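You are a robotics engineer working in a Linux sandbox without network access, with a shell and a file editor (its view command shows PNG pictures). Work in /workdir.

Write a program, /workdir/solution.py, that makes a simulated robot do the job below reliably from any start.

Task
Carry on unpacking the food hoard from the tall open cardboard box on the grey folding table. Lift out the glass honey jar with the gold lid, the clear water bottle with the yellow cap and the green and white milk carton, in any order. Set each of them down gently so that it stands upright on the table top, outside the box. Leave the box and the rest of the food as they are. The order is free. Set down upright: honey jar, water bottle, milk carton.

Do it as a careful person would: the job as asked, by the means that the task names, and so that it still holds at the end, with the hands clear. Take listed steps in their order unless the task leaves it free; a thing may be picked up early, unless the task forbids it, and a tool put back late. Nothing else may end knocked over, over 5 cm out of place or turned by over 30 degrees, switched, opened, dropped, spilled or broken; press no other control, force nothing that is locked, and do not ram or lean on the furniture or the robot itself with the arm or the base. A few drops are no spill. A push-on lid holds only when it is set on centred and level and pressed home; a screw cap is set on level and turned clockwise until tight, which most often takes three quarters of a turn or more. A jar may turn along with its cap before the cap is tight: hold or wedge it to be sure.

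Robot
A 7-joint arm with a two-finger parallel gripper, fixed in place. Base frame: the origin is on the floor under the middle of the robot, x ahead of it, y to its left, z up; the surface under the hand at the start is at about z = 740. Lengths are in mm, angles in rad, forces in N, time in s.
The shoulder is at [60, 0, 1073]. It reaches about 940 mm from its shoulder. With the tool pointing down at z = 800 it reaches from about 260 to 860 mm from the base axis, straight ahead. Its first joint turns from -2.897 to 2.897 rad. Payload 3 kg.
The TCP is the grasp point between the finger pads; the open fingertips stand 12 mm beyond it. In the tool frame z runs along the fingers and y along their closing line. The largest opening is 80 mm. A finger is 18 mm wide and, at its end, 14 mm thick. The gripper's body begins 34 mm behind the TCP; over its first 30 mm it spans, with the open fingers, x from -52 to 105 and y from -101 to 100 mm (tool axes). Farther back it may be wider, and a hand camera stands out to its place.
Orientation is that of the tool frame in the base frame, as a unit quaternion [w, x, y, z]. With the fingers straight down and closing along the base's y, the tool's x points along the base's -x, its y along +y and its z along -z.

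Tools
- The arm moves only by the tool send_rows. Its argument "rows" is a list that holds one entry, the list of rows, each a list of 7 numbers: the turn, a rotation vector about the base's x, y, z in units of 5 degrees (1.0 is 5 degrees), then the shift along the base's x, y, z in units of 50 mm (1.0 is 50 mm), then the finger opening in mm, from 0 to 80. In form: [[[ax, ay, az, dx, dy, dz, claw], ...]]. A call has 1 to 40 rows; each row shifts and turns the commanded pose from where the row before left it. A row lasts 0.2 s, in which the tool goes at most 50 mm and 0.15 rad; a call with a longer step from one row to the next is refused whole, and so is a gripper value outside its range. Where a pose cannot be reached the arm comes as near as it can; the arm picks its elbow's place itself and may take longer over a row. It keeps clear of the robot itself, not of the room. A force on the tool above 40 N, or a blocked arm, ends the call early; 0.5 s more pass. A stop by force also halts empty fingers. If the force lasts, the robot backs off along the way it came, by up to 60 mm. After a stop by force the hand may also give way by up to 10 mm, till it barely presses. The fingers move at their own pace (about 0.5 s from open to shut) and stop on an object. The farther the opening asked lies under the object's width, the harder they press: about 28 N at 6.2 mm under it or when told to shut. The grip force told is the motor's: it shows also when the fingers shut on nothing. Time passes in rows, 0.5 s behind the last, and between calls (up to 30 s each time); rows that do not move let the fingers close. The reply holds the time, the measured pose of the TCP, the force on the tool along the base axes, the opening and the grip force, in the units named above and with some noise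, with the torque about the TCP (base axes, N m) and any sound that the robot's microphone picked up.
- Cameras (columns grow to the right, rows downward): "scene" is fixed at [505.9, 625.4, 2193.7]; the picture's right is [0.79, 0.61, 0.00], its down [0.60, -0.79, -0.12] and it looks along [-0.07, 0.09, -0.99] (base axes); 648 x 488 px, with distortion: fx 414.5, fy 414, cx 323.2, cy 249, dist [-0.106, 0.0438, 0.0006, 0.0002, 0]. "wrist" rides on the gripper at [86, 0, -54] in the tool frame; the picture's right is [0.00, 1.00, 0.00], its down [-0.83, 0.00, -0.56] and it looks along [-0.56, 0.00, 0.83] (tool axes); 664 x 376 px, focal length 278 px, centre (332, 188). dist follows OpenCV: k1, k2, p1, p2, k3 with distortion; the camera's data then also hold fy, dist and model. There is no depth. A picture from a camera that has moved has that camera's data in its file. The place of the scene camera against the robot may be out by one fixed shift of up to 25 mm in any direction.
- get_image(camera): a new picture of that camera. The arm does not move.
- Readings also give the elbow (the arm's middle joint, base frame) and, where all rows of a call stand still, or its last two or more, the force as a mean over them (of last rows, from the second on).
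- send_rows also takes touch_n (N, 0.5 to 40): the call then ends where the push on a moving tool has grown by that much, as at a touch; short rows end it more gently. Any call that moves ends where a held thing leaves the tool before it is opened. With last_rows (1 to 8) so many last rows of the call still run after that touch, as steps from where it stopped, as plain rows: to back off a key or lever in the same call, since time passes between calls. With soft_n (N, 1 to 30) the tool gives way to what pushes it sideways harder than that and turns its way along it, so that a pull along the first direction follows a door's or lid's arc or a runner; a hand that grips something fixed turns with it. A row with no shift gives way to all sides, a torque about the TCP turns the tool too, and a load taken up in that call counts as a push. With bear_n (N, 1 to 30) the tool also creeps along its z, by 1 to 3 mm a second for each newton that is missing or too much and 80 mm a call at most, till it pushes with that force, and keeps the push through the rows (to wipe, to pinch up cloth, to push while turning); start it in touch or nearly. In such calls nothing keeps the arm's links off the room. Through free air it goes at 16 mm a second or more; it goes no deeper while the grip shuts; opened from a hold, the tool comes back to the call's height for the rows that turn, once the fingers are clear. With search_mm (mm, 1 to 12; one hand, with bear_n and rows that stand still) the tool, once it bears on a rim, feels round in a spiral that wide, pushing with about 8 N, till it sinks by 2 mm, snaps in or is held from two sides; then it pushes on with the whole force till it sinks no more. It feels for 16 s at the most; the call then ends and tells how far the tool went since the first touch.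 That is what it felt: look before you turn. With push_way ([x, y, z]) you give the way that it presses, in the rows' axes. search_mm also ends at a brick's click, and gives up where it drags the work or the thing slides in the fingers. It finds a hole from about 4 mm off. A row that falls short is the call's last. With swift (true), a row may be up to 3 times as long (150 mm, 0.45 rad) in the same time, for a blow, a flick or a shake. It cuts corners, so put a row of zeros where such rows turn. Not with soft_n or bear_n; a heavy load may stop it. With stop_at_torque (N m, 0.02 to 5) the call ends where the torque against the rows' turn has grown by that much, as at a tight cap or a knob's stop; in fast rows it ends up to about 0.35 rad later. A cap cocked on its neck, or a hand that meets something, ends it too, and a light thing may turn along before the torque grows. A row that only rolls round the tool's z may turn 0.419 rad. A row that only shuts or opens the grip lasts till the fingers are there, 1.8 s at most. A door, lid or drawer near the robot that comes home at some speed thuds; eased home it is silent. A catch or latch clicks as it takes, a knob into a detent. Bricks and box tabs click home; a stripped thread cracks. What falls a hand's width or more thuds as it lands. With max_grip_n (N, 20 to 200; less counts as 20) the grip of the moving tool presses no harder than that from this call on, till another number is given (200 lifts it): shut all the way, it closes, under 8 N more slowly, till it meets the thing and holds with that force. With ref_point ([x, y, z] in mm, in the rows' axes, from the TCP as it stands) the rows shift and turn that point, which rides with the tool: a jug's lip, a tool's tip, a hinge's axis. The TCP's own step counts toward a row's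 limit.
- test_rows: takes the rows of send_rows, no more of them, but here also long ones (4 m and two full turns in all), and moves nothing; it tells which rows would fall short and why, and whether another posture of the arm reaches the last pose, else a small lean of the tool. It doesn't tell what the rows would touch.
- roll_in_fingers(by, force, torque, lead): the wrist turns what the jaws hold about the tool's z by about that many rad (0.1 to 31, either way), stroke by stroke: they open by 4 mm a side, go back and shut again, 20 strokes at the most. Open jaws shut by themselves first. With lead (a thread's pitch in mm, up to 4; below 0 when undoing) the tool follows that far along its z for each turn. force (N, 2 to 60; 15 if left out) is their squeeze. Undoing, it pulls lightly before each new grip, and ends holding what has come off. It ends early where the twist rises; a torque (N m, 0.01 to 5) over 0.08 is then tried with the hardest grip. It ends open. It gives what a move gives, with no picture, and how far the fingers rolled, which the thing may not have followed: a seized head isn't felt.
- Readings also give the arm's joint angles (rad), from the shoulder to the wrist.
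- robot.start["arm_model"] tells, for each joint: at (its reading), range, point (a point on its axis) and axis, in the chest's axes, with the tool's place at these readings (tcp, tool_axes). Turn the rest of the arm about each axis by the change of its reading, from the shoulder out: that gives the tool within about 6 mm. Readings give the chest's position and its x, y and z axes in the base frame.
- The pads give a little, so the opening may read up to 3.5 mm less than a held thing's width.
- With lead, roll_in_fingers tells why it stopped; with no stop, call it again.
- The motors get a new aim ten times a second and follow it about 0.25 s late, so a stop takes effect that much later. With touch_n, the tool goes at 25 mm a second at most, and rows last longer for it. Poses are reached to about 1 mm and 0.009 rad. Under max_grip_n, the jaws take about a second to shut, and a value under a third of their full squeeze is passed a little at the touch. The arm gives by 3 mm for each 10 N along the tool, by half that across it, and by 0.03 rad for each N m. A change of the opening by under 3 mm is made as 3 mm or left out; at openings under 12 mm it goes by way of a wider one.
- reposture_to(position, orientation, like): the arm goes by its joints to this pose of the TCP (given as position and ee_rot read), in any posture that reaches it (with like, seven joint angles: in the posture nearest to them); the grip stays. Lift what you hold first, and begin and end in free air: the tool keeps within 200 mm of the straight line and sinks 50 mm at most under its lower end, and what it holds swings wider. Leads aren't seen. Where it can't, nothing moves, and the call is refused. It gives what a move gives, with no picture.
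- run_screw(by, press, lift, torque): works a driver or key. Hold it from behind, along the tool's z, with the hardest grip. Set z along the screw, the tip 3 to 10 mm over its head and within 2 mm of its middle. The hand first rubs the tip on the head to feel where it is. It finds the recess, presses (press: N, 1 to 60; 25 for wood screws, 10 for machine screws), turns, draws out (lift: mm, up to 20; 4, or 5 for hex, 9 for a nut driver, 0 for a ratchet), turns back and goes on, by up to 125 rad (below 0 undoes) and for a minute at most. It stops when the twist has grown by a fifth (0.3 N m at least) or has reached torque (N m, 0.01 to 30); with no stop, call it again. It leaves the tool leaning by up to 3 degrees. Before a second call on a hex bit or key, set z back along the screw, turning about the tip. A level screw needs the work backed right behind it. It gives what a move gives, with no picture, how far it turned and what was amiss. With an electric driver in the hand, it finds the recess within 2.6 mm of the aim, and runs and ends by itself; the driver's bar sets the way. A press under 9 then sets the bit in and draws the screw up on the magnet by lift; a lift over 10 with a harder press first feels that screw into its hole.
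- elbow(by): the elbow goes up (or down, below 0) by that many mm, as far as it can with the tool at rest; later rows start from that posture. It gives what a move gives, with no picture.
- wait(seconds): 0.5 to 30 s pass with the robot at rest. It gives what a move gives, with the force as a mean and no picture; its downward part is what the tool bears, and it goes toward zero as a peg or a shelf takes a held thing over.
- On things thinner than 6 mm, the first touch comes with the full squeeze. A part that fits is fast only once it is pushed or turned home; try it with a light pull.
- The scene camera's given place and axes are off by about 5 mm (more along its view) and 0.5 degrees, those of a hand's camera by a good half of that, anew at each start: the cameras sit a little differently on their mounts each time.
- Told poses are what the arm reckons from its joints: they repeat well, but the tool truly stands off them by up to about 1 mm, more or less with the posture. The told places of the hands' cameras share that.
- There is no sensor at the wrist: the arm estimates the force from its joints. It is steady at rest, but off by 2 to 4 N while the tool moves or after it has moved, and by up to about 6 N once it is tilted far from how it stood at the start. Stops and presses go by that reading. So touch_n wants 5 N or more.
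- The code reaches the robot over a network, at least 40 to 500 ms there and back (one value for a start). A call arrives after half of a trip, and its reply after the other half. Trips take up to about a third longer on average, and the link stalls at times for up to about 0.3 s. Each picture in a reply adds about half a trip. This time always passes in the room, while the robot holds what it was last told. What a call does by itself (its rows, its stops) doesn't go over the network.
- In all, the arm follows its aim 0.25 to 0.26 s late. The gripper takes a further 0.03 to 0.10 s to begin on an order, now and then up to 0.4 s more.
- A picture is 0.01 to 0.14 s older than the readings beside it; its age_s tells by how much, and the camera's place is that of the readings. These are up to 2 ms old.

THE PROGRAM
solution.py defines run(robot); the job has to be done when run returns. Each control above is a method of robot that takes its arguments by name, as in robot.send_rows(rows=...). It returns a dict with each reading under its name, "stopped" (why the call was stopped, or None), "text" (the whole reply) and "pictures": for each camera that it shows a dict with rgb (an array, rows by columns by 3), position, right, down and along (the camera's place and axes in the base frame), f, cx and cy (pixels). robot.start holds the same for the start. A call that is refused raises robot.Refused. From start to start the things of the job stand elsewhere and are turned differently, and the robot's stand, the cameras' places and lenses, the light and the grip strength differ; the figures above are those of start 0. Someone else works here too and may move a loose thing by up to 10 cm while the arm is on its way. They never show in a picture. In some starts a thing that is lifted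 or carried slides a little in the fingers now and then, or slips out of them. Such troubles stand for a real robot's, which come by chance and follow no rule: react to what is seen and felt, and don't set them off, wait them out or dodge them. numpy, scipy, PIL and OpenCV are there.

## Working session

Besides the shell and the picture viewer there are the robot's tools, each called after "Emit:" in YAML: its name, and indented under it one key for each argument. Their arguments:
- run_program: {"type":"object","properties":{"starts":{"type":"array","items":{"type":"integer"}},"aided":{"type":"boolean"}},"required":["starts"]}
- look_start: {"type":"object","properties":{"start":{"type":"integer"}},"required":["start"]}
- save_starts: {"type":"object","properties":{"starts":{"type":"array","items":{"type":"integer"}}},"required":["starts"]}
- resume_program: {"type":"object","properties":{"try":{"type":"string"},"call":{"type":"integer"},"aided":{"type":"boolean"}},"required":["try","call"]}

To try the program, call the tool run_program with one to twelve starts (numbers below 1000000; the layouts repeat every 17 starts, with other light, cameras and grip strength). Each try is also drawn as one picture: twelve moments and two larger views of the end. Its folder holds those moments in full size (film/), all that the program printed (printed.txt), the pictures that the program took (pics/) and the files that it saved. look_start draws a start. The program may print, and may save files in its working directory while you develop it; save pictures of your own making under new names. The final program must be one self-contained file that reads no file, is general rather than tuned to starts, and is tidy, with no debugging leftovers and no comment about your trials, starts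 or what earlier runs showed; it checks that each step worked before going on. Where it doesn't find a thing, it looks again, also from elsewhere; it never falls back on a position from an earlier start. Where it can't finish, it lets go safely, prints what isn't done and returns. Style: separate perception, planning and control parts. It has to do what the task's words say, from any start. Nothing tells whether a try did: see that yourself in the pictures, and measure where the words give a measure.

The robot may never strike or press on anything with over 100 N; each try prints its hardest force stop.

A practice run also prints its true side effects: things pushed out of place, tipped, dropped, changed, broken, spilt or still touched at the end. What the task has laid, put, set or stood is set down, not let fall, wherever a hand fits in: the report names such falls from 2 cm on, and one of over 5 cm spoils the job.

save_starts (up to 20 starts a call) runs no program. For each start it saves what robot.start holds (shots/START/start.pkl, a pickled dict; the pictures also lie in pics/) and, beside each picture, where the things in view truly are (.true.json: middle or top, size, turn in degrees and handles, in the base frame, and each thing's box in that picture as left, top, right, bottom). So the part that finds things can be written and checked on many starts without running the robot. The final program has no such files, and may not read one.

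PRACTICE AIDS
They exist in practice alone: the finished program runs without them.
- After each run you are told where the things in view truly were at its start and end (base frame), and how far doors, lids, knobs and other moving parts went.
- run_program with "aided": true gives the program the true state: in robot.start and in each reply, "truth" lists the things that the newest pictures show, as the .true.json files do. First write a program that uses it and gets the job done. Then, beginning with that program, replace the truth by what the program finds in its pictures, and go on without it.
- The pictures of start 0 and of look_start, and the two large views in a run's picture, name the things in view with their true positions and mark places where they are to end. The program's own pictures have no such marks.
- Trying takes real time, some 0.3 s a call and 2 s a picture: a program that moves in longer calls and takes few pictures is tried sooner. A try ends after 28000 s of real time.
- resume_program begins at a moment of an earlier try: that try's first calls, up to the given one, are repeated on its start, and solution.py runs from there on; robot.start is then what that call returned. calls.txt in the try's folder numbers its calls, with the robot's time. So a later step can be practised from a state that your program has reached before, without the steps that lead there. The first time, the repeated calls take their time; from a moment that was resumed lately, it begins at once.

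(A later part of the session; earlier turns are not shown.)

```bash
cd /workdir; cat dev/src/20_plan.py
```

```text
# ======================================================================================
# Planning
# ======================================================================================
# A pose is [x, y, z, heading, lean]: the TCP, the heading of the hand's camera side, and how far
# the fingers lean from straight down toward that heading. The closing line is always level.

PAD_MIDDLE, PAD_HALF = 3.0, 9.0      # the pads' middle beyond the TCP, and half their side
FULL_OPENING = 80.0
HOVER = 70.0                         # height above a grasp from which the hand comes down


def tool_axes(poses):
    """Rotation matrices (columns: the tool's x, y, z) of poses."""
    poses = np.asarray(poses, float)
    ahead, lean = heading_vector(poses[..., 3]), poses[..., 4:5]
    z = ahead * np.sin(lean) - UP * np.cos(lean)
    x = ahead * np.cos(lean) + UP * np.sin(lean)
    return np.stack([x, np.cross(z, x), z], -1)


def shifted(pose, shift):
    return np.concatenate([pose[:3] + shift, pose[3:]])


def poses_along(waypoints, step=20.0):
    """Poses at short intervals on the straight legs between waypoints."""
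    poses = [np.asarray(waypoints[0], float)[None]]
    for a, b in zip(waypoints, waypoints[1:]):
        length = max(np.linalg.norm(b[:3] - a[:3]), 150 * np.abs(b[3:] - a[3:]).max())
        poses.append(np.linspace(a, b, int(length / step) + 2)[1:])
    return np.concatenate(poses)


def lattice(xs, ys, zs, skin):
    return np.array([[x, y, z, skin] for x in xs for y in ys for z in zs], float)


def corner_angle(a, b, opposite):
    """The angle between the sides a and b of a triangle."""
    return np.arccos(np.clip((a ** 2 + b ** 2 - opposite ** 2) / (2 * a * b), -1, 1))


class ArmModel:
    """Reach and bulk of the arm with its elbow up."""

    REACH_MARGIN, JOINT_MARGIN = 14.0, 0.12
    BEARINGS = (-2.6, 2.4)   # the post on the robot's stand is beyond the last
    # Balls (x, y, z, radius) in the tool frame: the back of the hand, and its front in outline or in detail.
    HAND_BACK = np.concatenate([lattice((55, 72, 90), (0,), (-55,), 24), lattice((-42,), (-42,), (-128,), 36),
                                lattice((0,), (0,), (-120, -155, -195, -235), 54)])
    HAND_OUTLINE = np.concatenate([lattice((0,), (-52, 52), (0, -20), 19), lattice((-40,), (0,), (-65,), 36),
                                   lattice((0,), np.linspace(-78, 78, 7), (-62,), 34)])
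    HAND_DETAIL = np.concatenate([lattice((-20, -7, 7, 20), np.linspace(-100, 100, 17), (-34,), 3),
                                  lattice((-26, 26), np.linspace(-100, 100, 11), (-55, -80), 3),
                                  lattice((-53, -36), (-30, 0, 30), (-44, -64, -86), 3)])
    FINGER = ((12, 16), (3, 16), (-5, 17), (-23, 28))      # thickness along the tool's z
    # Balls (back along the forearm, to its left, radius) from the wrist on.
    FOREARM = np.array([(0, 0, 66), (60, 0, 64), (130, 0, 64), (200, 0, 66), (270, 0, 70), (340, 0, 80),
                        (0, 80, 58), (60, 85, 48), (130, 70, 46)], float)

    def __init__(self, start):
        model = start["arm_model"]
        points = np.array(model["point"]) + np.array(start["chest position"])
        tcp = np.array(model["tcp"]) + np.array(start["chest position"])
        self.shoulder, self.ranges = points[1], np.array(model["range"])
        self.upper = np.linalg.norm(points[3] - points[1])
        self.fore = np.linalg.norm(points[5] - points[3])
        self.upper_bend = np.arccos(np.dot(points[3] - points[1], model["axis"][2]) / self.upper)
        self.fore_bend = np.arccos(np.dot(points[5] - points[3], model["axis"][4]) / self.fore)
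        to_wrist, tool_z = points[5] - tcp, np.array(model["tool_axes"][2])
        self.tool_length = -np.dot(to_wrist, tool_z)
        self.wrist_offset = np.linalg.norm(to_wrist + self.tool_length * tool_z)

    def bearing(self, points):
        offset = np.asarray(points)[..., :2] - self.shoulder[:2]
        return np.arctan2(offset[..., 1], offset[..., 0])

    def joints(self, pose):
        """The joint angles of a pose that leans straight away from the robot."""
        bearing, lean, offset = self.bearing(pose), pose[4], pose[:3] - self.shoulder
        out = np.hypot(*offset[:2]) - self.tool_length * np.sin(lean) - self.wrist_offset * np.cos(lean)
        up = offset[2] + self.tool_length * np.cos(lean) - self.wrist_offset * np.sin(lean)
        distance, tilt = np.hypot(out, up), np.arctan2(out, up)
        upper = tilt - corner_angle(self.upper, distance, self.fore) - self.upper_bend
        fore = tilt + corner_angle(self.fore, distance, self.upper) + self.fore_bend
        return np.array([bearing, upper, 0.0, fore - upper, 0.0, np.pi - fore - lean, bearing - np.pi - pose[3]])

    def _posture(self, poses):
        """The wrist, the forearm's axis, the wrist's axis and whether the arm gets there."""
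        axes = tool_axes(poses)
        z = axes[..., 2]
        hub = poses[:, :3] - self.tool_length * z
        outward = heading_vector(self.bearing(hub))
        outward -= z * np.sum(outward * z, 1, keepdims=True)
        outward /= np.linalg.norm(outward, axis=1, keepdims=True)
        wrist = hub - self.wrist_offset * outward
        span = wrist - self.shoulder
        distance = np.linalg.norm(span, axis=1)
        rise = np.arcsin(span[:, 2] / distance) - corner_angle(self.fore, distance, self.upper) - self.fore_bend
        forearm = heading_vector(self.bearing(wrist)) * np.cos(rise)[:, None] + UP * np.sin(rise)[:, None]
        bend = np.arctan2(np.sum(forearm * outward, 1), np.sum(forearm * z, 1))
        twist = -np.pi - (poses[:, 3] - self.bearing(hub))
        reached = ((distance < self.upper + self.fore - self.REACH_MARGIN) & (distance > 0.38 * (self.upper + self.fore))
                   & (bend > self.ranges[5, 0] + 2 * self.JOINT_MARGIN) & (self.bearing(hub) < self.BEARINGS[1] + 0.01)
                   & (twist > self.ranges[6, 0] + self.JOINT_MARGIN) & (twist < self.ranges[6, 1] - self.JOINT_MARGIN))
        return wrist, forearm, np.cross(outward, z), reached

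    def reaches(self, poses):
        return self._posture(np.atleast_2d(poses))[3]

    def above(self, poses, height):
        """Poses at a height over the given ones, drawn in toward the robot as far as the reach demands."""
        poses = np.array(poses, ndmin=2)
        poses[:, 2] = height
        for _ in range(8):
            poses[:, :3] -= 20.0 * ~self.reaches(poses)[:, None] * heading_vector(self.bearing(poses))
        return poses

    def clearance(self, poses, prisms, opening=None):
        """Clearance of the whole arm, minus infinity where it does not reach; in detail if an opening is given."""
        poses = np.atleast_2d(poses)
        front = [self.HAND_OUTLINE] if opening is None else [self.HAND_DETAIL] + [
            lattice((-PAD_HALF, 0, PAD_HALF), side * (opening / 2 + np.linspace(0, thick, 6)), (z,), 0)
            for side in (-1, 1) for z, thick in self.FINGER]
        hand = np.concatenate([self.HAND_BACK, *front])
        wrist, forearm, left, reached = self._posture(poses)
        centres = np.concatenate([poses[:, None, :3] + hand[:, :3] @ tool_axes(poses).transpose(0, 2, 1),
                                  wrist[:, None] - self.FOREARM[:, :1] * forearm[:, None]
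                                  + self.FOREARM[:, 1:2] * left[:, None]], axis=1)
        radii = np.concatenate([hand[:, 3], self.FOREARM[:, 2]])
        gaps = np.full(len(poses), -np.inf)
        if reached.any():
            gaps[reached] = clearance(centres[reached], np.column_stack([0 * radii, 0 * radii, radii]), prisms)
        return gaps


class ViewPlanner:
    """Chooses poses from which the hand's camera looks straight down, and the ways between them."""

    CAMERA, CAMERA_LEAN = np.array([86.0, 0.0, -54.0]), np.radians(34.0)
    WORK_RING = (420.0, 900.0)      # distances from the shoulder at which things are set down
    VIEW_RADIUS, MOST_VIEWS = 260.0, 4
    CLEAR_OF_POST = {520.0: 1.4, 720.0: 1.7}      # by the camera's distance, the last bearing clear of the post's head
    # Bearing, distance, height over the shoulder and lean: back from the post, up, and forward over its top.
    OVER_THE_POST = ((2.75, 560, 220, 0.6), (2.75, 430, 530, 1.0), (2.75, 230, 750, 1.57), (1.4, 230, 750, 1.57))

    def __init__(self, arm):
        self.arm = arm

    def pose_over(self, spot, height):
        """The pose with the camera over a spot, or as near to that as the arm reaches."""
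        radii = np.arange(420.0, 1000.0, 10.0)
        bearings = np.clip(self.arm.bearing(spot), self.arm.BEARINGS[0], np.interp(radii, *zip(*self.CLEAR_OF_POST.items())))
        cameras = [*self.arm.shoulder[:2], height] + radii[:, None] * heading_vector(bearings)
        poses = np.column_stack([cameras, bearings, np.full(len(radii), self.CAMERA_LEAN)])
        poses[:, :3] -= tool_axes(poses) @ self.CAMERA
        offsets = spot[:2] - cameras[:, :2]
        toward_fingers = np.maximum(-np.sum(offsets * heading_vector(bearings)[:, :2], 1), 0)
        miss = np.hypot(np.linalg.norm(offsets, axis=1), 2.5 * toward_fingers)
        return poses[np.argmin(np.where(self.arm.reaches(poses), miss, np.inf))]

    def swing(self, start, goal, step):
        """Waypoints on an arc round the shoulder, at most a step of bearing apart."""
        ends = np.array([start, goal])
        bearings = self.arm.bearing(ends)
        radii = np.linalg.norm(ends[:, :2] - self.arm.shoulder[:2], axis=1)
        count = int(abs(bearings[1] - bearings[0]) / step) + 2
        poses = np.linspace(start, goal, count)
        poses[:, :2] = self.arm.shoulder[:2] + (np.linspace(*radii, count)[:, None]
                                                * heading_vector(np.linspace(*bearings, count))[:, :2])
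        return list(poses[1:])

    def is_near_post(self, pose):
        return self.arm.bearing(pose) > max(self.CLEAR_OF_POST.values()) + 0.05

    def away_from_post(self, pose):
        """Waypoints that swing a pose, as it is, round to a bearing well clear of the post."""
        turn = min(min(self.CLEAR_OF_POST.values()) - self.arm.bearing(pose), 0.0)
        offset = Rotation.from_rotvec(turn * UP).apply(pose[:3] - self.arm.shoulder)
        return self.swing(pose, np.array([*(self.arm.shoulder + offset), pose[3] + turn, pose[4]]), 0.15)

    def over_the_post(self):
        return [np.array([*(self.arm.shoulder + distance * heading_vector(bearing) + height * UP), bearing, lean])
                for bearing, distance, height, lean in self.OVER_THE_POST]

    def table_spots(self, table):
        """A few spots from over which all the free table within reach is seen."""
        free = table.spots(45.0)[0]
        distance = np.linalg.norm(free - self.arm.shoulder[:2], axis=1)
        free = free[(distance > self.WORK_RING[0]) & (distance < self.WORK_RING[1])]
        covers = np.linalg.norm(free[:, None] - free, axis=2) < self.VIEW_RADIUS
        unseen, spots = np.ones(len(free), bool), []
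        while unseen.sum() > 2 and len(spots) < self.MOST_VIEWS:
            group = unseen & covers[np.argmax(covers[:, unseen].sum(1))]
            spots.append(free[group].mean(0))
            unseen &= ~group
        return spots

    def side_spot(self, clutter, box):
        """A spot beyond the nearest clutter, from which its depth shows; None if all of it is out of reach."""
        distances = [np.linalg.norm(part.top[:2] - self.arm.shoulder[:2]) - part.radius for part in clutter]
        if min(distances, default=np.inf) > self.WORK_RING[1] + 100.0:
            return None
        bearing = self.arm.bearing(np.mean([part.top for part in clutter], axis=0))
        bearing += 0.3 * np.sign(wrap(bearing - self.arm.bearing(box.centre)))
        return (self.arm.shoulder + self.WORK_RING[1] * heading_vector(np.clip(bearing, *self.arm.BEARINGS)))[:2]


@dataclass(frozen=True)
class Grasp:
    thing: Thing
    pose: np.ndarray
    opening: float
    shortfall: float     # how much shallower than the best it holds the thing
    stops_at_rim: bool   # the box's rim keeps the fingers from going deeper

    @property
    def hang(self):
        """How far the thing's foot is under the TCP."""
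        return self.pose[2] - self.thing.foot_z

    def carried_to(self, pose):
        """The thing when the hand has taken it to a pose."""
        turn = pose[3] - self.pose[3]
        offset = Rotation.from_rotvec(turn * UP).apply(self.thing.top - self.pose[:3])
        return replace(self.thing, top=pose[:3] + offset, yaw=self.thing.yaw + turn)

    def load_clearance(self, poses, prisms):
        kind = self.thing.kind
        half_length, half_width = kind.parts[0][:2]
        offsets = np.array([0.0] if kind.is_round else [-half_length / 2, half_length / 2])
        radius = kind.radius if kind.is_round else np.hypot(half_length / 2, half_width)
        middle = poses[:, :3] + (kind.height / 2 - self.hang) * UP
        centres = middle[:, None] + offsets[:, None] * heading_vector(poses[:, 3])[:, None]
        return clearance(centres, np.array([[radius, kind.height / 2, 0.0]] * len(offsets)), prisms)


@dataclass(frozen=True)
class Transfer:
    grasp: Grasp
    route: list          # poses from the lifted pose to just above the place
    place: np.ndarray    # the pose at which the thing stands on the table
    merit: float
    easing: tuple = None  # a grasp and a shift with which the thing has first to be set off the wall


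def obstacles(box, things):
    return box.prisms() + [part for thing in things for part in thing.prisms()]


class GraspPlanner:
    """Finds how a thing can be held and lifted straight up."""

    LEANS = np.radians(np.arange(0, 51, 5))
    OVERFLY = 35.0       # gap between a carried thing's foot and what it passes over
    EASING = 15.0        # a thing that is shifted by this much in all still stands on what bore it

    def __init__(self, arm):
        self.arm = arm
        self._packed_at = {}

    def _headings(self, thing):
        bearing = self.arm.bearing(thing.top)
        if thing.kind.is_round:
            return bearing + np.radians([0, -15, 15, -30, -60, -90, -120])
        nearest = bearing + wrap(thing.yaw - bearing, np.pi)
        return np.array([nearest, nearest - np.pi])

    def deepest(self, thing, heading, lean, box, others):
        """The deepest grasp with this heading and lean, or None."""
        kind = thing.kind
        finger = tool_axes([0, 0, 0, heading, lean])[:, 2]
        depths = np.arange(kind.grip_depths[0], kind.grip_depths[1] - 0.1, -1.0)
        poses = np.array([[*(thing.top - depth * UP - PAD_MIDDLE * finger), heading, lean] for depth in depths])
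        options = []
        for opening in sorted({min(FULL_OPENING, kind.grip_width + slack) for slack in (24, 11)}, reverse=True):
            clear_of_box = self.arm.clearance(poses, box.prisms(padding=20.0), opening) > 0.9
            clear_of_things = self.arm.clearance(poses, [p for t in (thing, *others) for p in t.prisms()], opening) > 0.9
            for first in np.flatnonzero(clear_of_box & clear_of_things)[:1]:
                at_rim = first > 0 and bool(clear_of_things[first - 1])
                options.append(Grasp(thing, poses[first], opening, depths[0] - depths[first], at_rim))
        return min(options, key=lambda grasp: grasp.shortfall + 2.5 * (grasp.opening < options[0].opening), default=None)

    def lifted(self, grasp, box):
        rise = box.centre[2] + self.OVERFLY - grasp.thing.foot_z if box.holds(grasp.thing.top) else 0.0
        return shifted(grasp.pose, max(rise, HOVER) * UP)

    def approach(self, pose, box):
        """Waypoints from above everything down to the hover over a pose."""
        hover = shifted(pose, HOVER * UP)
        return [self.arm.above(hover, max(hover[2] + 20.0, box.centre[2] + 110.0))[0], hover]

    def grasps(self, thing, box, others):
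        """For each lean that serves, from the most upright hand on, the deepest grasp."""
        prisms = obstacles(box, others)
        for lean in self.LEANS:
            best = None
            for heading in self._headings(thing):
                rough = Grasp(thing, np.array([*(thing.top - thing.kind.grip_depths[1] * UP), heading, lean]), 0, 0, False)
                if not self.arm.reaches(shifted(self.lifted(rough, box), -20 * UP))[0]:
                    continue
                grasp = self.deepest(thing, heading, lean, box, others)
                if grasp is None or (best is not None and grasp.shortfall > best.shortfall - 2.5):
                    continue
                way = poses_along([*self.approach(grasp.pose, box), grasp.pose, self.lifted(grasp, box)], 15.0)
                if self.arm.clearance(way, prisms, grasp.opening).min() > 0:
                    best = grasp
                    if best.shortfall < 3:
                        break
            if best is not None:
                yield best

    def easing(self, thing, box, others):
        """A grasp and a short level shift away from the wall that makes room for a deeper grasp, or None."""
        grasp = next(self.grasps(thing, box, others), None) if box.holds(thing.top) else None
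        if grasp is None or not grasp.stops_at_rim:
            return None
        inward = tool_axes(grasp.pose)[:, 1]
        inward = inward * np.sign(np.dot(inward, box.centre - thing.top))
        origin = self._packed_at.setdefault(thing.kind, thing.top)
        shift = inward * (self.EASING - np.dot(thing.top - origin, inward))
        moved = replace(thing, top=thing.top + shift)
        if np.dot(shift, inward) < 2.0 or moved.gap_to(obstacles(box, others)) < 1.0:
            return None
        deeper = self.deepest(moved, grasp.pose[3], grasp.pose[4], box, others)
        return (grasp, shift) if deeper is not None and deeper.shortfall < grasp.shortfall - 5 else None


class TransferPlanner:
    """Chooses places on the table, routes to them, and the order of the things."""

    LEAST_GAP, AMPLE_GAP = 15.0, 55.0
    LAST_DROP = 38.0     # the last part of the way down is plumb
    APART = 60.0         # places nearer to each other than this are not told apart

    def __init__(self, arm):
        self.arm = arm
        self.grasping = GraspPlanner(arm)

    def _gaps(self, grasp, poses, prisms):
        return np.minimum(self.arm.clearance(poses, prisms), grasp.load_clearance(poses, prisms))

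    def route(self, grasp, start, place, prisms):
        """Waypoints from the lifted pose to just above the place, or None."""
        above_all = max(part[7] for part in prisms) + self.grasping.OVERFLY + grasp.hang
        inward = -heading_vector(self.arm.bearing(start))
        for height in sorted({start[2], max(start[2], above_all)}):
            descent = [self.arm.above(place, height)[0], shifted(place, self.LAST_DROP * UP)]
            for draw_in in (0.0, 50.0, 100.0):
                waypoints = [start, shifted(start, draw_in * inward + (height - start[2]) * UP), *descent]
                poses = poses_along(waypoints, 15.0)
                gaps = self._gaps(grasp, poses, prisms)
                over_box = np.linalg.norm(poses[:, :2] - start[:2], axis=1) < 200
                if np.isfinite(gaps[0]) and np.all(gaps > np.where(over_box, min(27.0, gaps[0] - 2), self.LEAST_GAP)):
                    return waypoints
        return None

    def _way_down(self, grasp, places, height, prisms):
        """The least gap on the way down to each place."""
        low, high = places + [0, 0, self.LAST_DROP, 0, 0], self.arm.above(places, height)
        gaps = np.full(len(places), np.inf)
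        for poses in (places, high, low, (low + high) / 2, (3 * low + high) / 4, (low + 3 * high) / 4):
            keep = gaps > self.LEAST_GAP
            if keep.any():
                gaps[keep] = np.minimum(gaps[keep], self._gaps(grasp, poses[keep], prisms))
        return gaps

    def places(self, grasp, start, box, table):
        """Poses that stand the thing on free table, with the gaps that the table and the box leave there."""
        spots, room = table.spots(grasp.thing.kind.radius + self.LEAST_GAP)
        turns = np.radians([0, -45, -90, -180] if grasp.pose[4] < 0.2 else [0])
        places = np.concatenate([np.column_stack([spots, np.full(len(spots), TABLE_Z + grasp.hang),
                                                  self.arm.bearing(spots) + turn, np.full(len(spots), grasp.pose[4])])
                                 for turn in turns])
        gaps = np.minimum(np.tile(room, len(turns)) - grasp.thing.kind.radius,
                          self._way_down(grasp, places, start[2], box.prisms()))
        return places[gaps > self.LEAST_GAP], gaps[gaps > self.LEAST_GAP]

    def transfers(self, grasp, start, places, gaps, box, others):
        """Transfers to places well apart from each other, the best first."""
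        on_table = [part for thing in others if not box.holds(thing.top) for part in thing.prisms()]
        if on_table and len(places):
            gaps = np.minimum(gaps, self._way_down(grasp, places, start[2], on_table))
        distance = np.linalg.norm(places[:, :2] - self.arm.shoulder[:2], axis=1)
        way = np.linalg.norm(places[:, :2] - start[:2], axis=1)
        merit = (np.minimum(gaps, self.AMPLE_GAP) - 0.02 * np.abs(distance - 740) - 0.015 * way - 12 * grasp.pose[4]
                 - 3 * np.abs(places[:, 3] - grasp.pose[3]))
        merit[gaps <= self.LEAST_GAP] = -np.inf
        for _ in range(12):
            if not np.isfinite(merit).any():
                return
            index = np.argmax(merit)
            route = self.route(grasp, start, places[index], obstacles(box, others))
            if route is not None:
                yield Transfer(grasp, route, places[index], merit[index])
            merit[np.linalg.norm(places[:, :2] - places[index, :2], axis=1) < (self.APART / 2 if route is None else self.APART)] = -np.inf

    def _options(self, thing, box, neighbours, table, may_ease):
        """The easing of a thing, if any, and its grasps after that, each with its lifted pose and its places."""
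        easing = self.grasping.easing(thing, box, neighbours) if may_ease else None
        if easing is not None:
            thing = replace(thing, top=thing.top + easing[1])
        grasps = list(itertools.islice(self.grasping.grasps(thing, box, neighbours), 0, 5, 2))
        starts = [self.grasping.lifted(grasp, box) for grasp in grasps]
        return easing, [(grasp, start, *self.places(grasp, start, box, table)) for grasp, start in zip(grasps, starts)]

    def _choice(self, easing, options, box, others, count):
        """The best transfers among all the grasps of a thing, to places well apart from each other."""
        found = [replace(transfer, merit=transfer.merit - 1.5 * transfer.grasp.shortfall, easing=easing)
                 for option in options for transfer in itertools.islice(self.transfers(*option, box, others), count)]
        chosen = []
        for transfer in sorted(found, key=lambda option: -option.merit):
            if all(np.linalg.norm(transfer.place[:2] - other.place[:2]) >= self.APART for other in chosen):
                chosen.append(transfer)
        return chosen[:count]

    def sequence(self, waiting, box, standing, table, may_ease):
        """Transfers for as many of the waiting things as can be had, with deep grasps and ample gaps."""
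        known = {}

        def rank(steps):
            merits = [step.merit for step in steps]
            return len(steps), sum(merits) + min(merits, default=0.0)

        def extend(waiting, placed, width):
            plans = [[]]
            for thing in waiting:
                rest = [other for other in waiting if other is not thing]
                key = (thing.kind, *(other.kind for other in rest))
                if key not in known:
                    known[key] = self._options(thing, box, rest + standing, table, may_ease)
                for transfer in self._choice(*known[key], box, rest + standing + placed, width if rest else 1):
                    stood = transfer.grasp.carried_to(transfer.place)
                    plans.append([transfer] + extend(rest, placed + [stood], width // 2))
            return max(plans, key=rank)

        steps = extend(waiting, [], 3)
        is_cramped = len(steps) < len(waiting) or min(step.merit for step in steps) < self.LEAST_GAP + 10.0
        return extend(waiting, [], 7) if is_cramped else steps
```

```bash
cd /workdir; cat dev/src/30_hand.py dev/src/40_main.py; cat dev/devtail.py
```

```text
# ======================================================================================
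# Control
# ======================================================================================

class Hand:
    """Moves the gripper along poses and keeps the last reading."""

    ROW_TURN, ROW_SHIFT, ROW_TIME, MOST_ROWS = np.radians(5.0), 50.0, 0.2, 40
    MOST_MISS = 8.0
    SWEEP = 330.0        # a turn by one rad takes as long as a shift by this much

    def __init__(self, robot, arm):
        self.robot, self.arm = robot, arm
        self.reading = robot.start
        self.claw = FULL_OPENING
        self._aim, self._aim_turn = self.position, self.rotation

    @property
    def position(self):
        return np.array(self.reading["position"], float)

    @property
    def rotation(self):
        w, x, y, z = self.reading["ee_rot"]
        return Rotation.from_quat([x, y, z, w])

    @property
    def opening(self):
        return self.reading["opening"]

    @property
    def is_holding(self):
        return self.claw == 0 and self.opening > 12.0

    @property
    def pose(self):
        """The commanded pose, with the heading counted the way the last joint is wound."""
        x, y, z = self._aim_turn.as_matrix().T
        wound = self.arm.bearing(self._aim) - np.pi - self.reading["joint angles"][6]
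        heading = wound + wrap(np.arctan2(y[0], -y[1]) - wound)
        return np.array([*self._aim, heading, np.arctan2(x[2], -z[2])])

    def _rows(self, poses):
        turns = Rotation.concatenate([self._aim_turn, Rotation.from_matrix(tool_axes(poses))])
        shifts = np.diff(np.vstack([self._aim, poses[:, :3]]), axis=0)
        steps = (turns[1:] * turns[:-1].inv()).as_rotvec()
        return np.column_stack([steps / self.ROW_TURN, shifts / self.ROW_SHIFT, np.full(len(poses), self.claw)]).tolist()

    def _timed(self, waypoints, speed):
        """One pose a row along the waypoints, easing in and out."""
        points = np.array([self.pose, *waypoints])
        legs = np.diff(points, axis=0)
        lengths = np.maximum(np.linalg.norm(legs[:, :3], axis=1), self.SWEEP * np.linalg.norm(legs[:, 3:], axis=1))
        marks = np.concatenate([[0.0], np.cumsum(lengths + 1e-6)])
        count = int(np.ceil(marks[-1] / (speed * self.ROW_TIME))) + 2
        pace = np.minimum(np.minimum(np.arange(1, count + 1), np.arange(count, 0, -1)), 3.0) if count > 4 else np.ones(count)
        along = marks[-1] * np.cumsum(pace) / pace.sum()
        return np.column_stack([np.interp(along, marks, column) for column in points.T])

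    def move(self, *waypoints, speed=200.0, touch=None):
        """Goes through the waypoints; returns why it stopped early, or None."""
        poses = self._timed(waypoints, speed)
        options = {"touch_n": touch} if touch else {}
        while len(poses):
            part, poses = poses[:self.MOST_ROWS], poses[self.MOST_ROWS:]
            self.reading = self.robot.send_rows(rows=[self._rows(part)], **options)
            stopped, misses = self.reading["stopped"], np.linalg.norm(part[:, :3] - self.position, axis=1)
            if not stopped and misses[-1] < self.MOST_MISS:
                self._aim, self._aim_turn = part[-1, :3], Rotation.from_matrix(tool_axes(part[-1]))
                self._follow_reading()
                continue
            self._aim, self._aim_turn = self.position, self.rotation
            has_only_slid = stopped and "left the tool" in stopped and self.is_holding
            if not has_only_slid:
                return stopped or "the arm fell short"
            poses = self._timed([*part[min(np.argmin(misses) + 1, len(part) - 1):], *poses], speed)
        return None

    def can_follow(self, waypoints):
        """Whether the arm would get through the waypoints without meeting its limits or the robot's body."""
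        return "would fall short" not in self.robot.test_rows(rows=[self._rows(np.array(waypoints))])

    def repose(self, pose):
        """Goes to a pose by the joints, ending with the elbow straight up; returns whether it got there."""
        orientation = np.roll(Rotation.from_matrix(tool_axes(pose)).as_quat(), 1)
        try:
            self.reading = self.robot.reposture_to(position=pose[:3].tolist(), orientation=orientation.tolist(),
                                                   like=self.arm.joints(pose).tolist())
        except self.robot.Refused:
            return False
        self._aim, self._aim_turn = self.position, self.rotation
        return not self.reading["stopped"]

    def _follow_reading(self):
        """Lets the reckoned aim drift toward the readings, so that errors do not add up."""
        self._aim = self._aim + 0.4 * (self.position - self._aim)
        self._aim_turn = Rotation.from_rotvec(0.4 * (self.rotation * self._aim_turn.inv()).as_rotvec()) * self._aim_turn

    def shut(self):
        self.claw = 0.0
        self.reading = self.robot.send_rows(rows=[[[0, 0, 0, 0, 0, 0, self.claw]] * 3])

    def release(self, opening):
        """Opens by small steps with pauses, so that a held thing settles between the fingers."""
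        steps = [min(self.opening + slack, opening) for slack in (4.0, 7.5, 11.0, 17.0, 28.0)] if self.is_holding else []
        self.claw = opening
        self.reading = self.robot.send_rows(rows=[[[0, 0, 0, 0, 0, 0, claw] for claw in (*steps, opening) for _ in range(4)]])

    def picture(self, camera):
        return self.robot.get_image(camera=camera)["pictures"][camera]


@dataclass(frozen=True)
class Scene:
    box: Box
    table: TableMap
    upright: list        # the things of the job that stand, in the box or on the table
    clutter: list

    def others(self, thing):
        return [other for other in self.upright if other.kind is not thing.kind] + self.clutter


class Surveyor:
    """Takes the cameras round and tells where the box, the things and the free table are."""

    HIGH, LOW = TABLE_Z + 640.0, TABLE_Z + 540.0      # heights of the hand's camera
    CLEAR_Z = TABLE_Z + 450.0                         # the empty hand is above everything from here on
    LEAST_MATCH = 0.45

    def __init__(self, hand):
        self.hand, self.camera, self.viewpoints = hand, WristCamera(), ViewPlanner(hand.arm)
        self.box, self.table = None, None
        self.room_views, self.table_spots = [], []
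        self.last_known = {}     # for each kind, the thing as it was last seen or held

    def view(self):
        """A view of the hand's camera from where it is."""
        sight = (self.hand.picture("wrist"), self.hand.position, self.hand.rotation, self.hand.opening)
        if self.hand.claw == FULL_OPENING:
            self.camera.calibrate(*sight)
        return self.camera.view(*sight)

    def _swing_by_joints(self, goal):
        return all(self.hand.repose(pose) for pose in self.viewpoints.swing(self.hand.pose, goal, 1.0))

    def _leave_post(self):
        """Takes the arm away from the post: straight forward, or over its top if the forearm lies behind it."""
        hand = self.hand
        way = self.viewpoints.away_from_post(hand.pose)
        if hand.can_follow(way):
            hand.move(*way)
        else:
            for pose in self.viewpoints.over_the_post():
                hand.repose(pose)

    def _go_to(self, goal):
        """Takes the open hand up and round to a pose, by the joints where that can be done."""
        hand = self.hand
        if hand.pose[2] < self.CLEAR_Z - 10.0 or hand.claw != FULL_OPENING:
            hand.claw = FULL_OPENING
            hand.move(hand.arm.above(hand.pose, self.CLEAR_Z)[0] if hand.pose[2] < self.CLEAR_Z else hand.pose)
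        if self.viewpoints.is_near_post(hand.pose) or not self._swing_by_joints(goal):
            self._leave_post()
            if not self._swing_by_joints(goal):
                hand.move(*self.viewpoints.swing(hand.pose, goal, 0.15))

    def _look(self, spot, height):
        self._go_to(self.viewpoints.pose_over(spot, height))
        return self.view()

    def _nearest_first(self, spots):
        bearings = [self.hand.arm.bearing(spot) for spot in spots]
        here = self.hand.arm.bearing(self.hand.position)
        order = np.argsort(bearings)
        return [spots[index] for index in (order if len(spots) == 0 or here < np.mean(bearings) else order[::-1])]

    def _box_guesses(self):
        """Rough places of the box: the last one, then from the room's camera, then from a sweep of the hand."""
        if self.box is not None:
            yield self.box
        shoulder = self.hand.arm.shoulder
        bearing = self.hand.arm.bearing(self.hand.position)
        for turn in (0.0, 0.9, -0.9, 1.8, -1.8):
            if turn:
                view = self._look(shoulder + 600.0 * heading_vector(np.clip(bearing + turn, *self.hand.arm.BEARINGS)), self.HIGH)
                box, match = match_box(view, Grid(view.position, 450.0, 8.0))
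                if match > self.LEAST_MATCH:
                    yield box
            self.room_views.append(View(self.hand.picture("scene")))
            box, match = match_box(self.room_views[-1], Grid(shoulder, 1100.0, 12.0))
            if match > self.LEAST_MATCH:
                yield box

    def _box_views(self, box, sideways=0.0):
        out, side = heading_vector([box.lid_heading, box.lid_heading + np.pi / 2])
        spots = [box.centre + along * side + sideways * out for along in (-90.0, 90.0)]
        return [self._look(spot, self.LOW) for spot in self._nearest_first(spots)]

    def _survey_box(self):
        """Finds the box; returns views into it, or None."""
        for guess in self._box_guesses():
            overview = self._look(guess.centre + 50.0 * heading_vector(guess.lid_heading), self.HIGH)
            rough, match = match_box(overview, Grid(guess.centre, 400.0, 8.0))
            if match > self.LEAST_MATCH:
                views = [overview, *self._box_views(rough)]
                box = refine_box(rough, views)
                if box is not None:
                    self.box = box
                    return views
        return None

    def _in_box(self, kind, views):
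        rim = self.box.centre[2]
        thing = find_thing(kind, views, Grid(self.box.centre, 200.0, 3.0), rim + np.arange(-30.0, 70.0, 8.0))
        return thing if thing is not None and self.box.holds(thing.top) else None

    def _table_views(self, spots, height):
        views = [self._look(spot, height) for spot in self._nearest_first(spots)]
        for view in views:
            view.hide(self.box.corners(0.0))
        return views

    def _on_table(self, kind, views, around, half_size):
        """Seeks a standing thing, first in its last known place."""
        top, last = TABLE_Z + kind.height, self.last_known.get(kind)
        if last is not None and abs(last.top[2] - top) < 30.0:
            thing, support = FINDERS[kind].refine(last, views, z_stiffness=0.2)
            if support > 0.7 and abs(thing.top[2] - top) < 15.0:
                return thing
        thing = find_thing(kind, views, Grid(around, half_size, 4.0), [top]) if views else None
        return thing if thing is not None and abs(thing.top[2] - top) < 30.0 else None

    def _look_again(self, kind):
        """Seeks a thing from close by where it was last had, then from other places over the box."""
        last = self.last_known.get(kind)
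        if last is not None and not self.box.holds(last.top):
            aside = 50.0 * heading_vector(self.hand.arm.bearing(last.top) + np.pi / 2)
            thing = self._on_table(kind, self._table_views([last.top - aside, last.top + aside], self.LOW), last.top, 250.0)
            if thing is not None:
                return thing
        return self._in_box(kind, self._box_views(self.box, -50.0) + self._box_views(self.box, 50.0))

    def _survey_table(self):
        """Views of all the table within reach; the first time, chooses where to take them from."""
        if self.table_spots:
            return self._table_views(self.table_spots, self.HIGH)
        self.room_views.append(View(self.hand.picture("scene")))
        self.table_spots = self.viewpoints.table_spots(TableMap(self.room_views))
        views = self._table_views(self.table_spots, self.HIGH)
        side_spot = self.viewpoints.side_spot(find_lamp(views + self.room_views[:1]), self.box)
        if side_spot is not None:
            self.table_spots.append(side_spot)
            views += self._table_views([side_spot], self.HIGH)
        return views

    def survey(self):
        """The scene as it is now, or None if the box is not found."""
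        if self.box is None and self._survey_box() is None:
            return None
        table_views = self._survey_table()
        box_views = self._survey_box()
        if box_views is None:
            return None
        things = [self._in_box(kind, box_views) or self._on_table(kind, table_views, self.box.centre, 900.0)
                  or self._look_again(kind) for kind in KINDS]
        things = [thing for thing in things if thing is not None]
        self.last_known.update({thing.kind: thing for thing in things})
        self.table = TableMap(table_views, [thing for thing in things if not self.box.holds(thing.top)], self.table)
        return Scene(self.box, self.table, things, find_lamp(table_views + self.room_views[:1]))

    def still_there(self, thing):
        """Whether the hand's camera, from where it is, sees the thing in its place."""
        seen, support = FINDERS[thing.kind].refine(thing, [self.view()], (4.0, 2.0, 1.5), z_stiffness=0.7)
        return support > 0.3 and np.linalg.norm(seen.top - thing.top) < 5.0


class Unpacker:
    """Looks, plans and moves one thing, round by round, until all stand on the table."""

    MOST_ROUNDS, MOST_EASINGS = 12, 3
    GRIP_TOUCH, TABLE_TOUCH, LIFT_TOUCH = 6.0, 7.0, 16.0
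    MOST_SLIDE = 32.0    # a touch this far above the table is no longer the table

    def __init__(self, robot):
        arm = ArmModel(robot.start)
        self.hand = Hand(robot, arm)
        self.surveyor, self.planner = Surveyor(self.hand), TransferPlanner(arm)
        self.easings = 0
        self.set_down = set()    # kinds that the hand has stood on the table; one that fell there does not count
        self.done = set()        # those of them that were then seen upright

    def unpack(self):
        for rounds_left in range(self.MOST_ROUNDS, -1, -1):
            scene = self.surveyor.survey()
            if scene is None:
                return
            self.done = self.set_down & {thing.kind for thing in scene.upright if not scene.box.holds(thing.top)}
            waiting = [thing for thing in scene.upright if thing.kind not in self.done]
            standing = [thing for thing in scene.upright if thing.kind in self.done]
            if not waiting or rounds_left == 0:
                return
            transfers = self.planner.sequence(waiting, scene.box, standing + scene.clutter, scene.table,
                                              may_ease=self.easings < self.MOST_EASINGS)
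            if not transfers:
                return
            self._handle(transfers[0], scene)

    def _handle(self, transfer, scene):
        planned, shift = transfer.easing or (transfer.grasp, None)
        grasp, kind = self._take(planned, scene.box), planned.thing.kind
        if grasp is None:
            print(f"The {kind.name} was not gripped; looking again.")
        elif shift is not None:
            self.easings += 1
            self._ease(grasp, shift)
        elif self._lift(grasp, transfer.route[0]) and self._deliver(grasp, transfer, scene):
            self.set_down.add(kind)
        elif self.hand.is_holding:
            print(f"The {kind.name} did not get to its place; putting it back.")
            self.hand.move(shifted(grasp.pose, (self.hand.pose[2] - grasp.pose[2]) * UP), speed=100)
            self._lower(grasp.pose)
        else:
            print(f"The {kind.name} slipped out of the fingers; looking for it.")
            self.surveyor.last_known[kind] = grasp.carried_to(self.hand.pose)
        self._let_go(planned.opening if scene.box.holds(self.hand.position) else FULL_OPENING)

    def _take(self, grasp, box):
        """Comes down on the thing and shuts the fingers; returns the grasp as it came out, or None."""
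        hand = self.hand
        hand.claw = grasp.opening
        if hand.move(*self.planner.grasping.approach(grasp.pose, box)) or not self.surveyor.still_there(grasp.thing):
            return None
        if hand.move(shifted(grasp.pose, 48.0 * UP), speed=100):
            return None
        if hand.move(shifted(grasp.pose, -5.0 * grasp.stops_at_rim * UP), speed=14, touch=self.GRIP_TOUCH):
            hand.move(shifted(hand.pose, 1.0 * UP))
        kind = grasp.thing.kind
        if hand.position[2] - grasp.pose[2] + grasp.shortfall > kind.grip_depths[0] - kind.grip_depths[1] + 2.0:
            return None
        hand.shut()
        return replace(grasp, pose=hand.pose) if -14.0 < hand.opening - kind.grip_width < 1.0 else None

    def _ease(self, grasp, shift):
        """Sets the thing a little off the wall, so that a finger fits in beside it."""
        raised = shifted(grasp.pose, 6.0 * UP)
        if not self.hand.move(raised, speed=20, touch=self.LIFT_TOUCH):
            self.hand.move(shifted(raised, shift), speed=15, touch=self.GRIP_TOUCH)
        self.hand.move(shifted(self.hand.pose, (grasp.pose[2] - self.hand.pose[2]) * UP), speed=10, touch=self.TABLE_TOUCH)

    def _lift(self, grasp, lifted):
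        hand = self.hand
        stopped = hand.move(shifted(grasp.pose, 12.0 * UP), speed=25, touch=self.LIFT_TOUCH) or hand.move(lifted, speed=100)
        return not stopped and hand.is_holding

    def _deliver(self, grasp, transfer, scene):
        """Carries the lifted thing to its place, or to another one if that is not free, and lowers it."""
        start, others = transfer.route[0], scene.others(grasp.thing)

        def transfers():
            yield transfer
            places, gaps = self.planner.places(grasp, start, scene.box, scene.table)
            apart = np.linalg.norm(places[:, :2] - transfer.place[:2], axis=1) > 100.0
            yield from itertools.islice(self.planner.transfers(grasp, start, places[apart], gaps[apart], scene.box, others), 2)

        for option in transfers():
            place = np.array([*option.place[:2], TABLE_Z + grasp.hang, *option.place[3:]])
            stopped = self.hand.move(*option.route[1:], speed=150)
            if not stopped and self._lower(place) and self.hand.position[2] - place[2] < self.MOST_SLIDE:
                self.surveyor.last_known[grasp.thing.kind] = grasp.carried_to(place)
                return True
            if not self.hand.is_holding:
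                return False
            height = option.route[1][2]
            self.hand.move(self.hand.arm.above(self.hand.pose, height)[0], option.route[1], start, speed=120)
        return False

    def _lower(self, pose):
        """Lowers the held thing until something bears it; returns whether that came about."""
        hand = self.hand
        for _ in range(5):
            before = hand.position[2]
            hand.move(shifted(pose, -15.0 * UP), speed=12, touch=self.TABLE_TOUCH)
            if not hand.is_holding:
                return False
            if hand.position[2] < pose[2] + 4.0 or hand.position[2] > before - 1.5:
                return True
        return False

    def _let_go(self, opening):
        """Opens the fingers and takes them up off the thing."""
        self.hand.release(opening)
        self.hand.move(shifted(self.hand.pose, HOVER * UP), speed=100)

    def finish(self):
        """Sets down what the hand may still hold, and says what is not done."""
        if self.hand.is_holding:
            self._lower(np.array([*self.hand.pose[:2], TABLE_Z + 70.0, *self.hand.pose[3:]]))
            self._let_go(FULL_OPENING)
        missing = [kind.name for kind in KINDS if kind not in self.done]
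        if missing:
            print("Not done: not seen upright on the table: " + ", ".join(missing) + ".")
        else:
            print("Done: the honey jar, the water bottle and the milk carton stand on the table.")


def run(robot):
    unpacker = Unpacker(robot)
    try:
        unpacker.unpack()
    except robot.Refused as refusal:
        print(f"The robot refused a move: {refusal}")
    unpacker.finish()


# ---- development only ----
import json, pickle, time as _time, traceback, sys as _sys
_NAMES = {'honey jar': 'jar', 'water bottle': 'bot', 'long life milk carton': 'car'}
class _Spy:
    def __init__(s, robot):
        s._r = robot; s.start = {**pickle.load(open('/workdir/shots/0/start.pkl', 'rb')), **robot.start} if 'arm_model' not in robot.start else robot.start; s.Refused = robot.Refused; s.log = []; s.joints = []; s.cfg = json.load(open('/workdir/dev/drop.json')); s.rng = np.random.default_rng(int(abs(robot.start['position'][0]) * 10)); s.drops = list(s.rng.permutation(s.cfg['kinds'])[:s.cfg['n']]); s.kind = None; s.last = robot.start; s.f = open('log.txt', 'w'); s.n = 0
    def say(s, *a): s.f.write(' '.join(str(x) for x in a) + '\n'); s.f.flush()
    def _who(s):
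        f = _sys._getframe(2); out = []
        while f:
            if f.f_code.co_name.startswith('_') and f.f_code.co_name not in ('_look',) or f.f_code.co_name in ('still_there', 'finish'): out.append(f.f_code.co_name)
            if f.f_code.co_name in ('unpack', 'run'): break
            f = f.f_back
        return '/'.join(o.strip('_') for o in out[::-1] if o != '_handle')
    def _note(s, kind, r, who):
        s.n += 1
        if kind != 'pic': s.last = r; s.joints.append((s.n, who, r['joint angles'], r['position'], r['elbow']))
        if 'survey' in who or 'views' in who:
            if not r.get('stopped'): return
        rel = ''
        for t in r.get('truth', []) or []:
            if t['name'] in _NAMES and 'position' in r and np.linalg.norm(np.array(t['centre'][:2]) - r['position'][:2]) < 40:
                rel += ' %s rel %s foot %d tilt %s' % (_NAMES[t['name']], np.round(np.array(t['centre']) - r['position']).astype(int), t['foot_top_z'][0], t['tilt'])
        snd = [l for l in r.get('text', '').split('\n') if 'sound' in l.lower() or 'heard' in l.lower()]
        if kind != 'pic': s.say(' ', s.n, who, kind, 't%.0f' % r['time_s'], r['position'], 'o', r['opening'], 'g', r['gripper_force'], 'F', r['wrist_force'], 'q3 %.1f' % r['joint angles'][2], rel, (r.get('stopped') or '')[:70], *snd)
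    def send_rows(s, **k):
        who = s._who()
        if who == 'deliver' and s.kind in s.drops and len(k['rows'][0]) > 8:
            s.drops.remove(s.kind); rows = k['rows'][0]; i = int(len(rows) * s.rng.uniform(*s.cfg['part']))
            r = s._r.send_rows(rows=[rows[:i] + [rows[i][:6] + [80]] + [[0] * 6 + [80]] * 3 + [[0] * 7] * 4]); r['stopped'] = 'FORCED: the held thing left the tool'
        else: r = s._r.send_rows(**k)
        s._note('rows', r, who); return r
    def reposture_to(s, **k):
        try: r = s._r.reposture_to(**k)
        except s.Refused as e: s.say('REFUSED', e); raise
        s._note('repose', r, s._who()); return r
    def wait(s, **k): r = s._r.wait(**k); s._note('wait', r, s._who()); return r
    def get_image(s, camera):
        r = s._r.get_image(camera=camera); who = s._who(); s._note('pic', r, who)
        pic = dict(r['pictures'][camera]); pic['rgb'] = cv2.imencode('.png', pic['rgb'])[1]
        s.log.append(dict(tag=who, n=s.n, cam=camera, pic=pic, truth=r.get('truth'), position=s.last['position'], ee_rot=s.last['ee_rot'], opening=s.last['opening'], joints=s.last['joint angles']))
        return r
    def __getattr__(s, n): return getattr(s._r, n)
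_run = run
def run(robot):
    np.set_printoptions(suppress=True, precision=1, linewidth=200)
    spy = _Spy(robot); known = {}
    survey, handle, there = Surveyor.survey, Unpacker._handle, Surveyor.still_there
    def _survey(self):
        sc = survey(self)
        for e in spy.log:
            for t in e['truth'] or []: known[t['name']] = t
        def err(t):
            k = known.get({JAR: 'honey jar', BOTTLE: 'water bottle', CARTON: 'long life milk carton'}[t.kind])
            return '%s %s' % (t.kind.name.split()[1][:3], t.top if k is None else t.top - [*k['centre'][:2], k['foot_top_z'][0] + t.kind.height])
        spy.say('SURVEY t%.0f' % spy.last['time_s'], None if sc is None else ('in', [err(t) for t in sc.upright if sc.box.holds(t.top)], 'out', [err(t) for t in sc.upright if not sc.box.holds(t.top)], len(self.table_spots), 'lamp', len(sc.clutter)))
        return sc
    def _handle(self, T, sc):
        g = T.easing[0] if T.easing else T.grasp; spy.kind = g.thing.kind.name
        spy.say('HANDLE' + ('-EASE' if T.easing else ''), g.thing.kind.name, g.pose[:3], 'h', round(np.degrees(g.pose[3] - self.hand.arm.bearing(g.pose))), 'lean', round(np.degrees(g.pose[4])), 'open', g.opening, 'short', g.shortfall, 'rim', g.stops_at_rim, 'place', T.place[:3], 'merit', round(T.merit))
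        return handle(self, T, sc)
    def still_there(self, thing):
        ok = there(self, thing)
        if not ok: spy.say('  NOT THERE')
        return ok
    Surveyor.survey, Unpacker._handle, Surveyor.still_there = _survey, _handle, still_there
    try: _run(spy)
    except Exception: spy.say(traceback.format_exc()); raise
    finally:
        Surveyor.survey, Unpacker._handle, Surveyor.still_there = survey, handle, there
        spy.say('END t', spy.last['time_s']); pickle.dump(spy.log, open('log.pkl', 'wb')); pickle.dump(spy.joints, open('joints.pkl', 'wb'))
```

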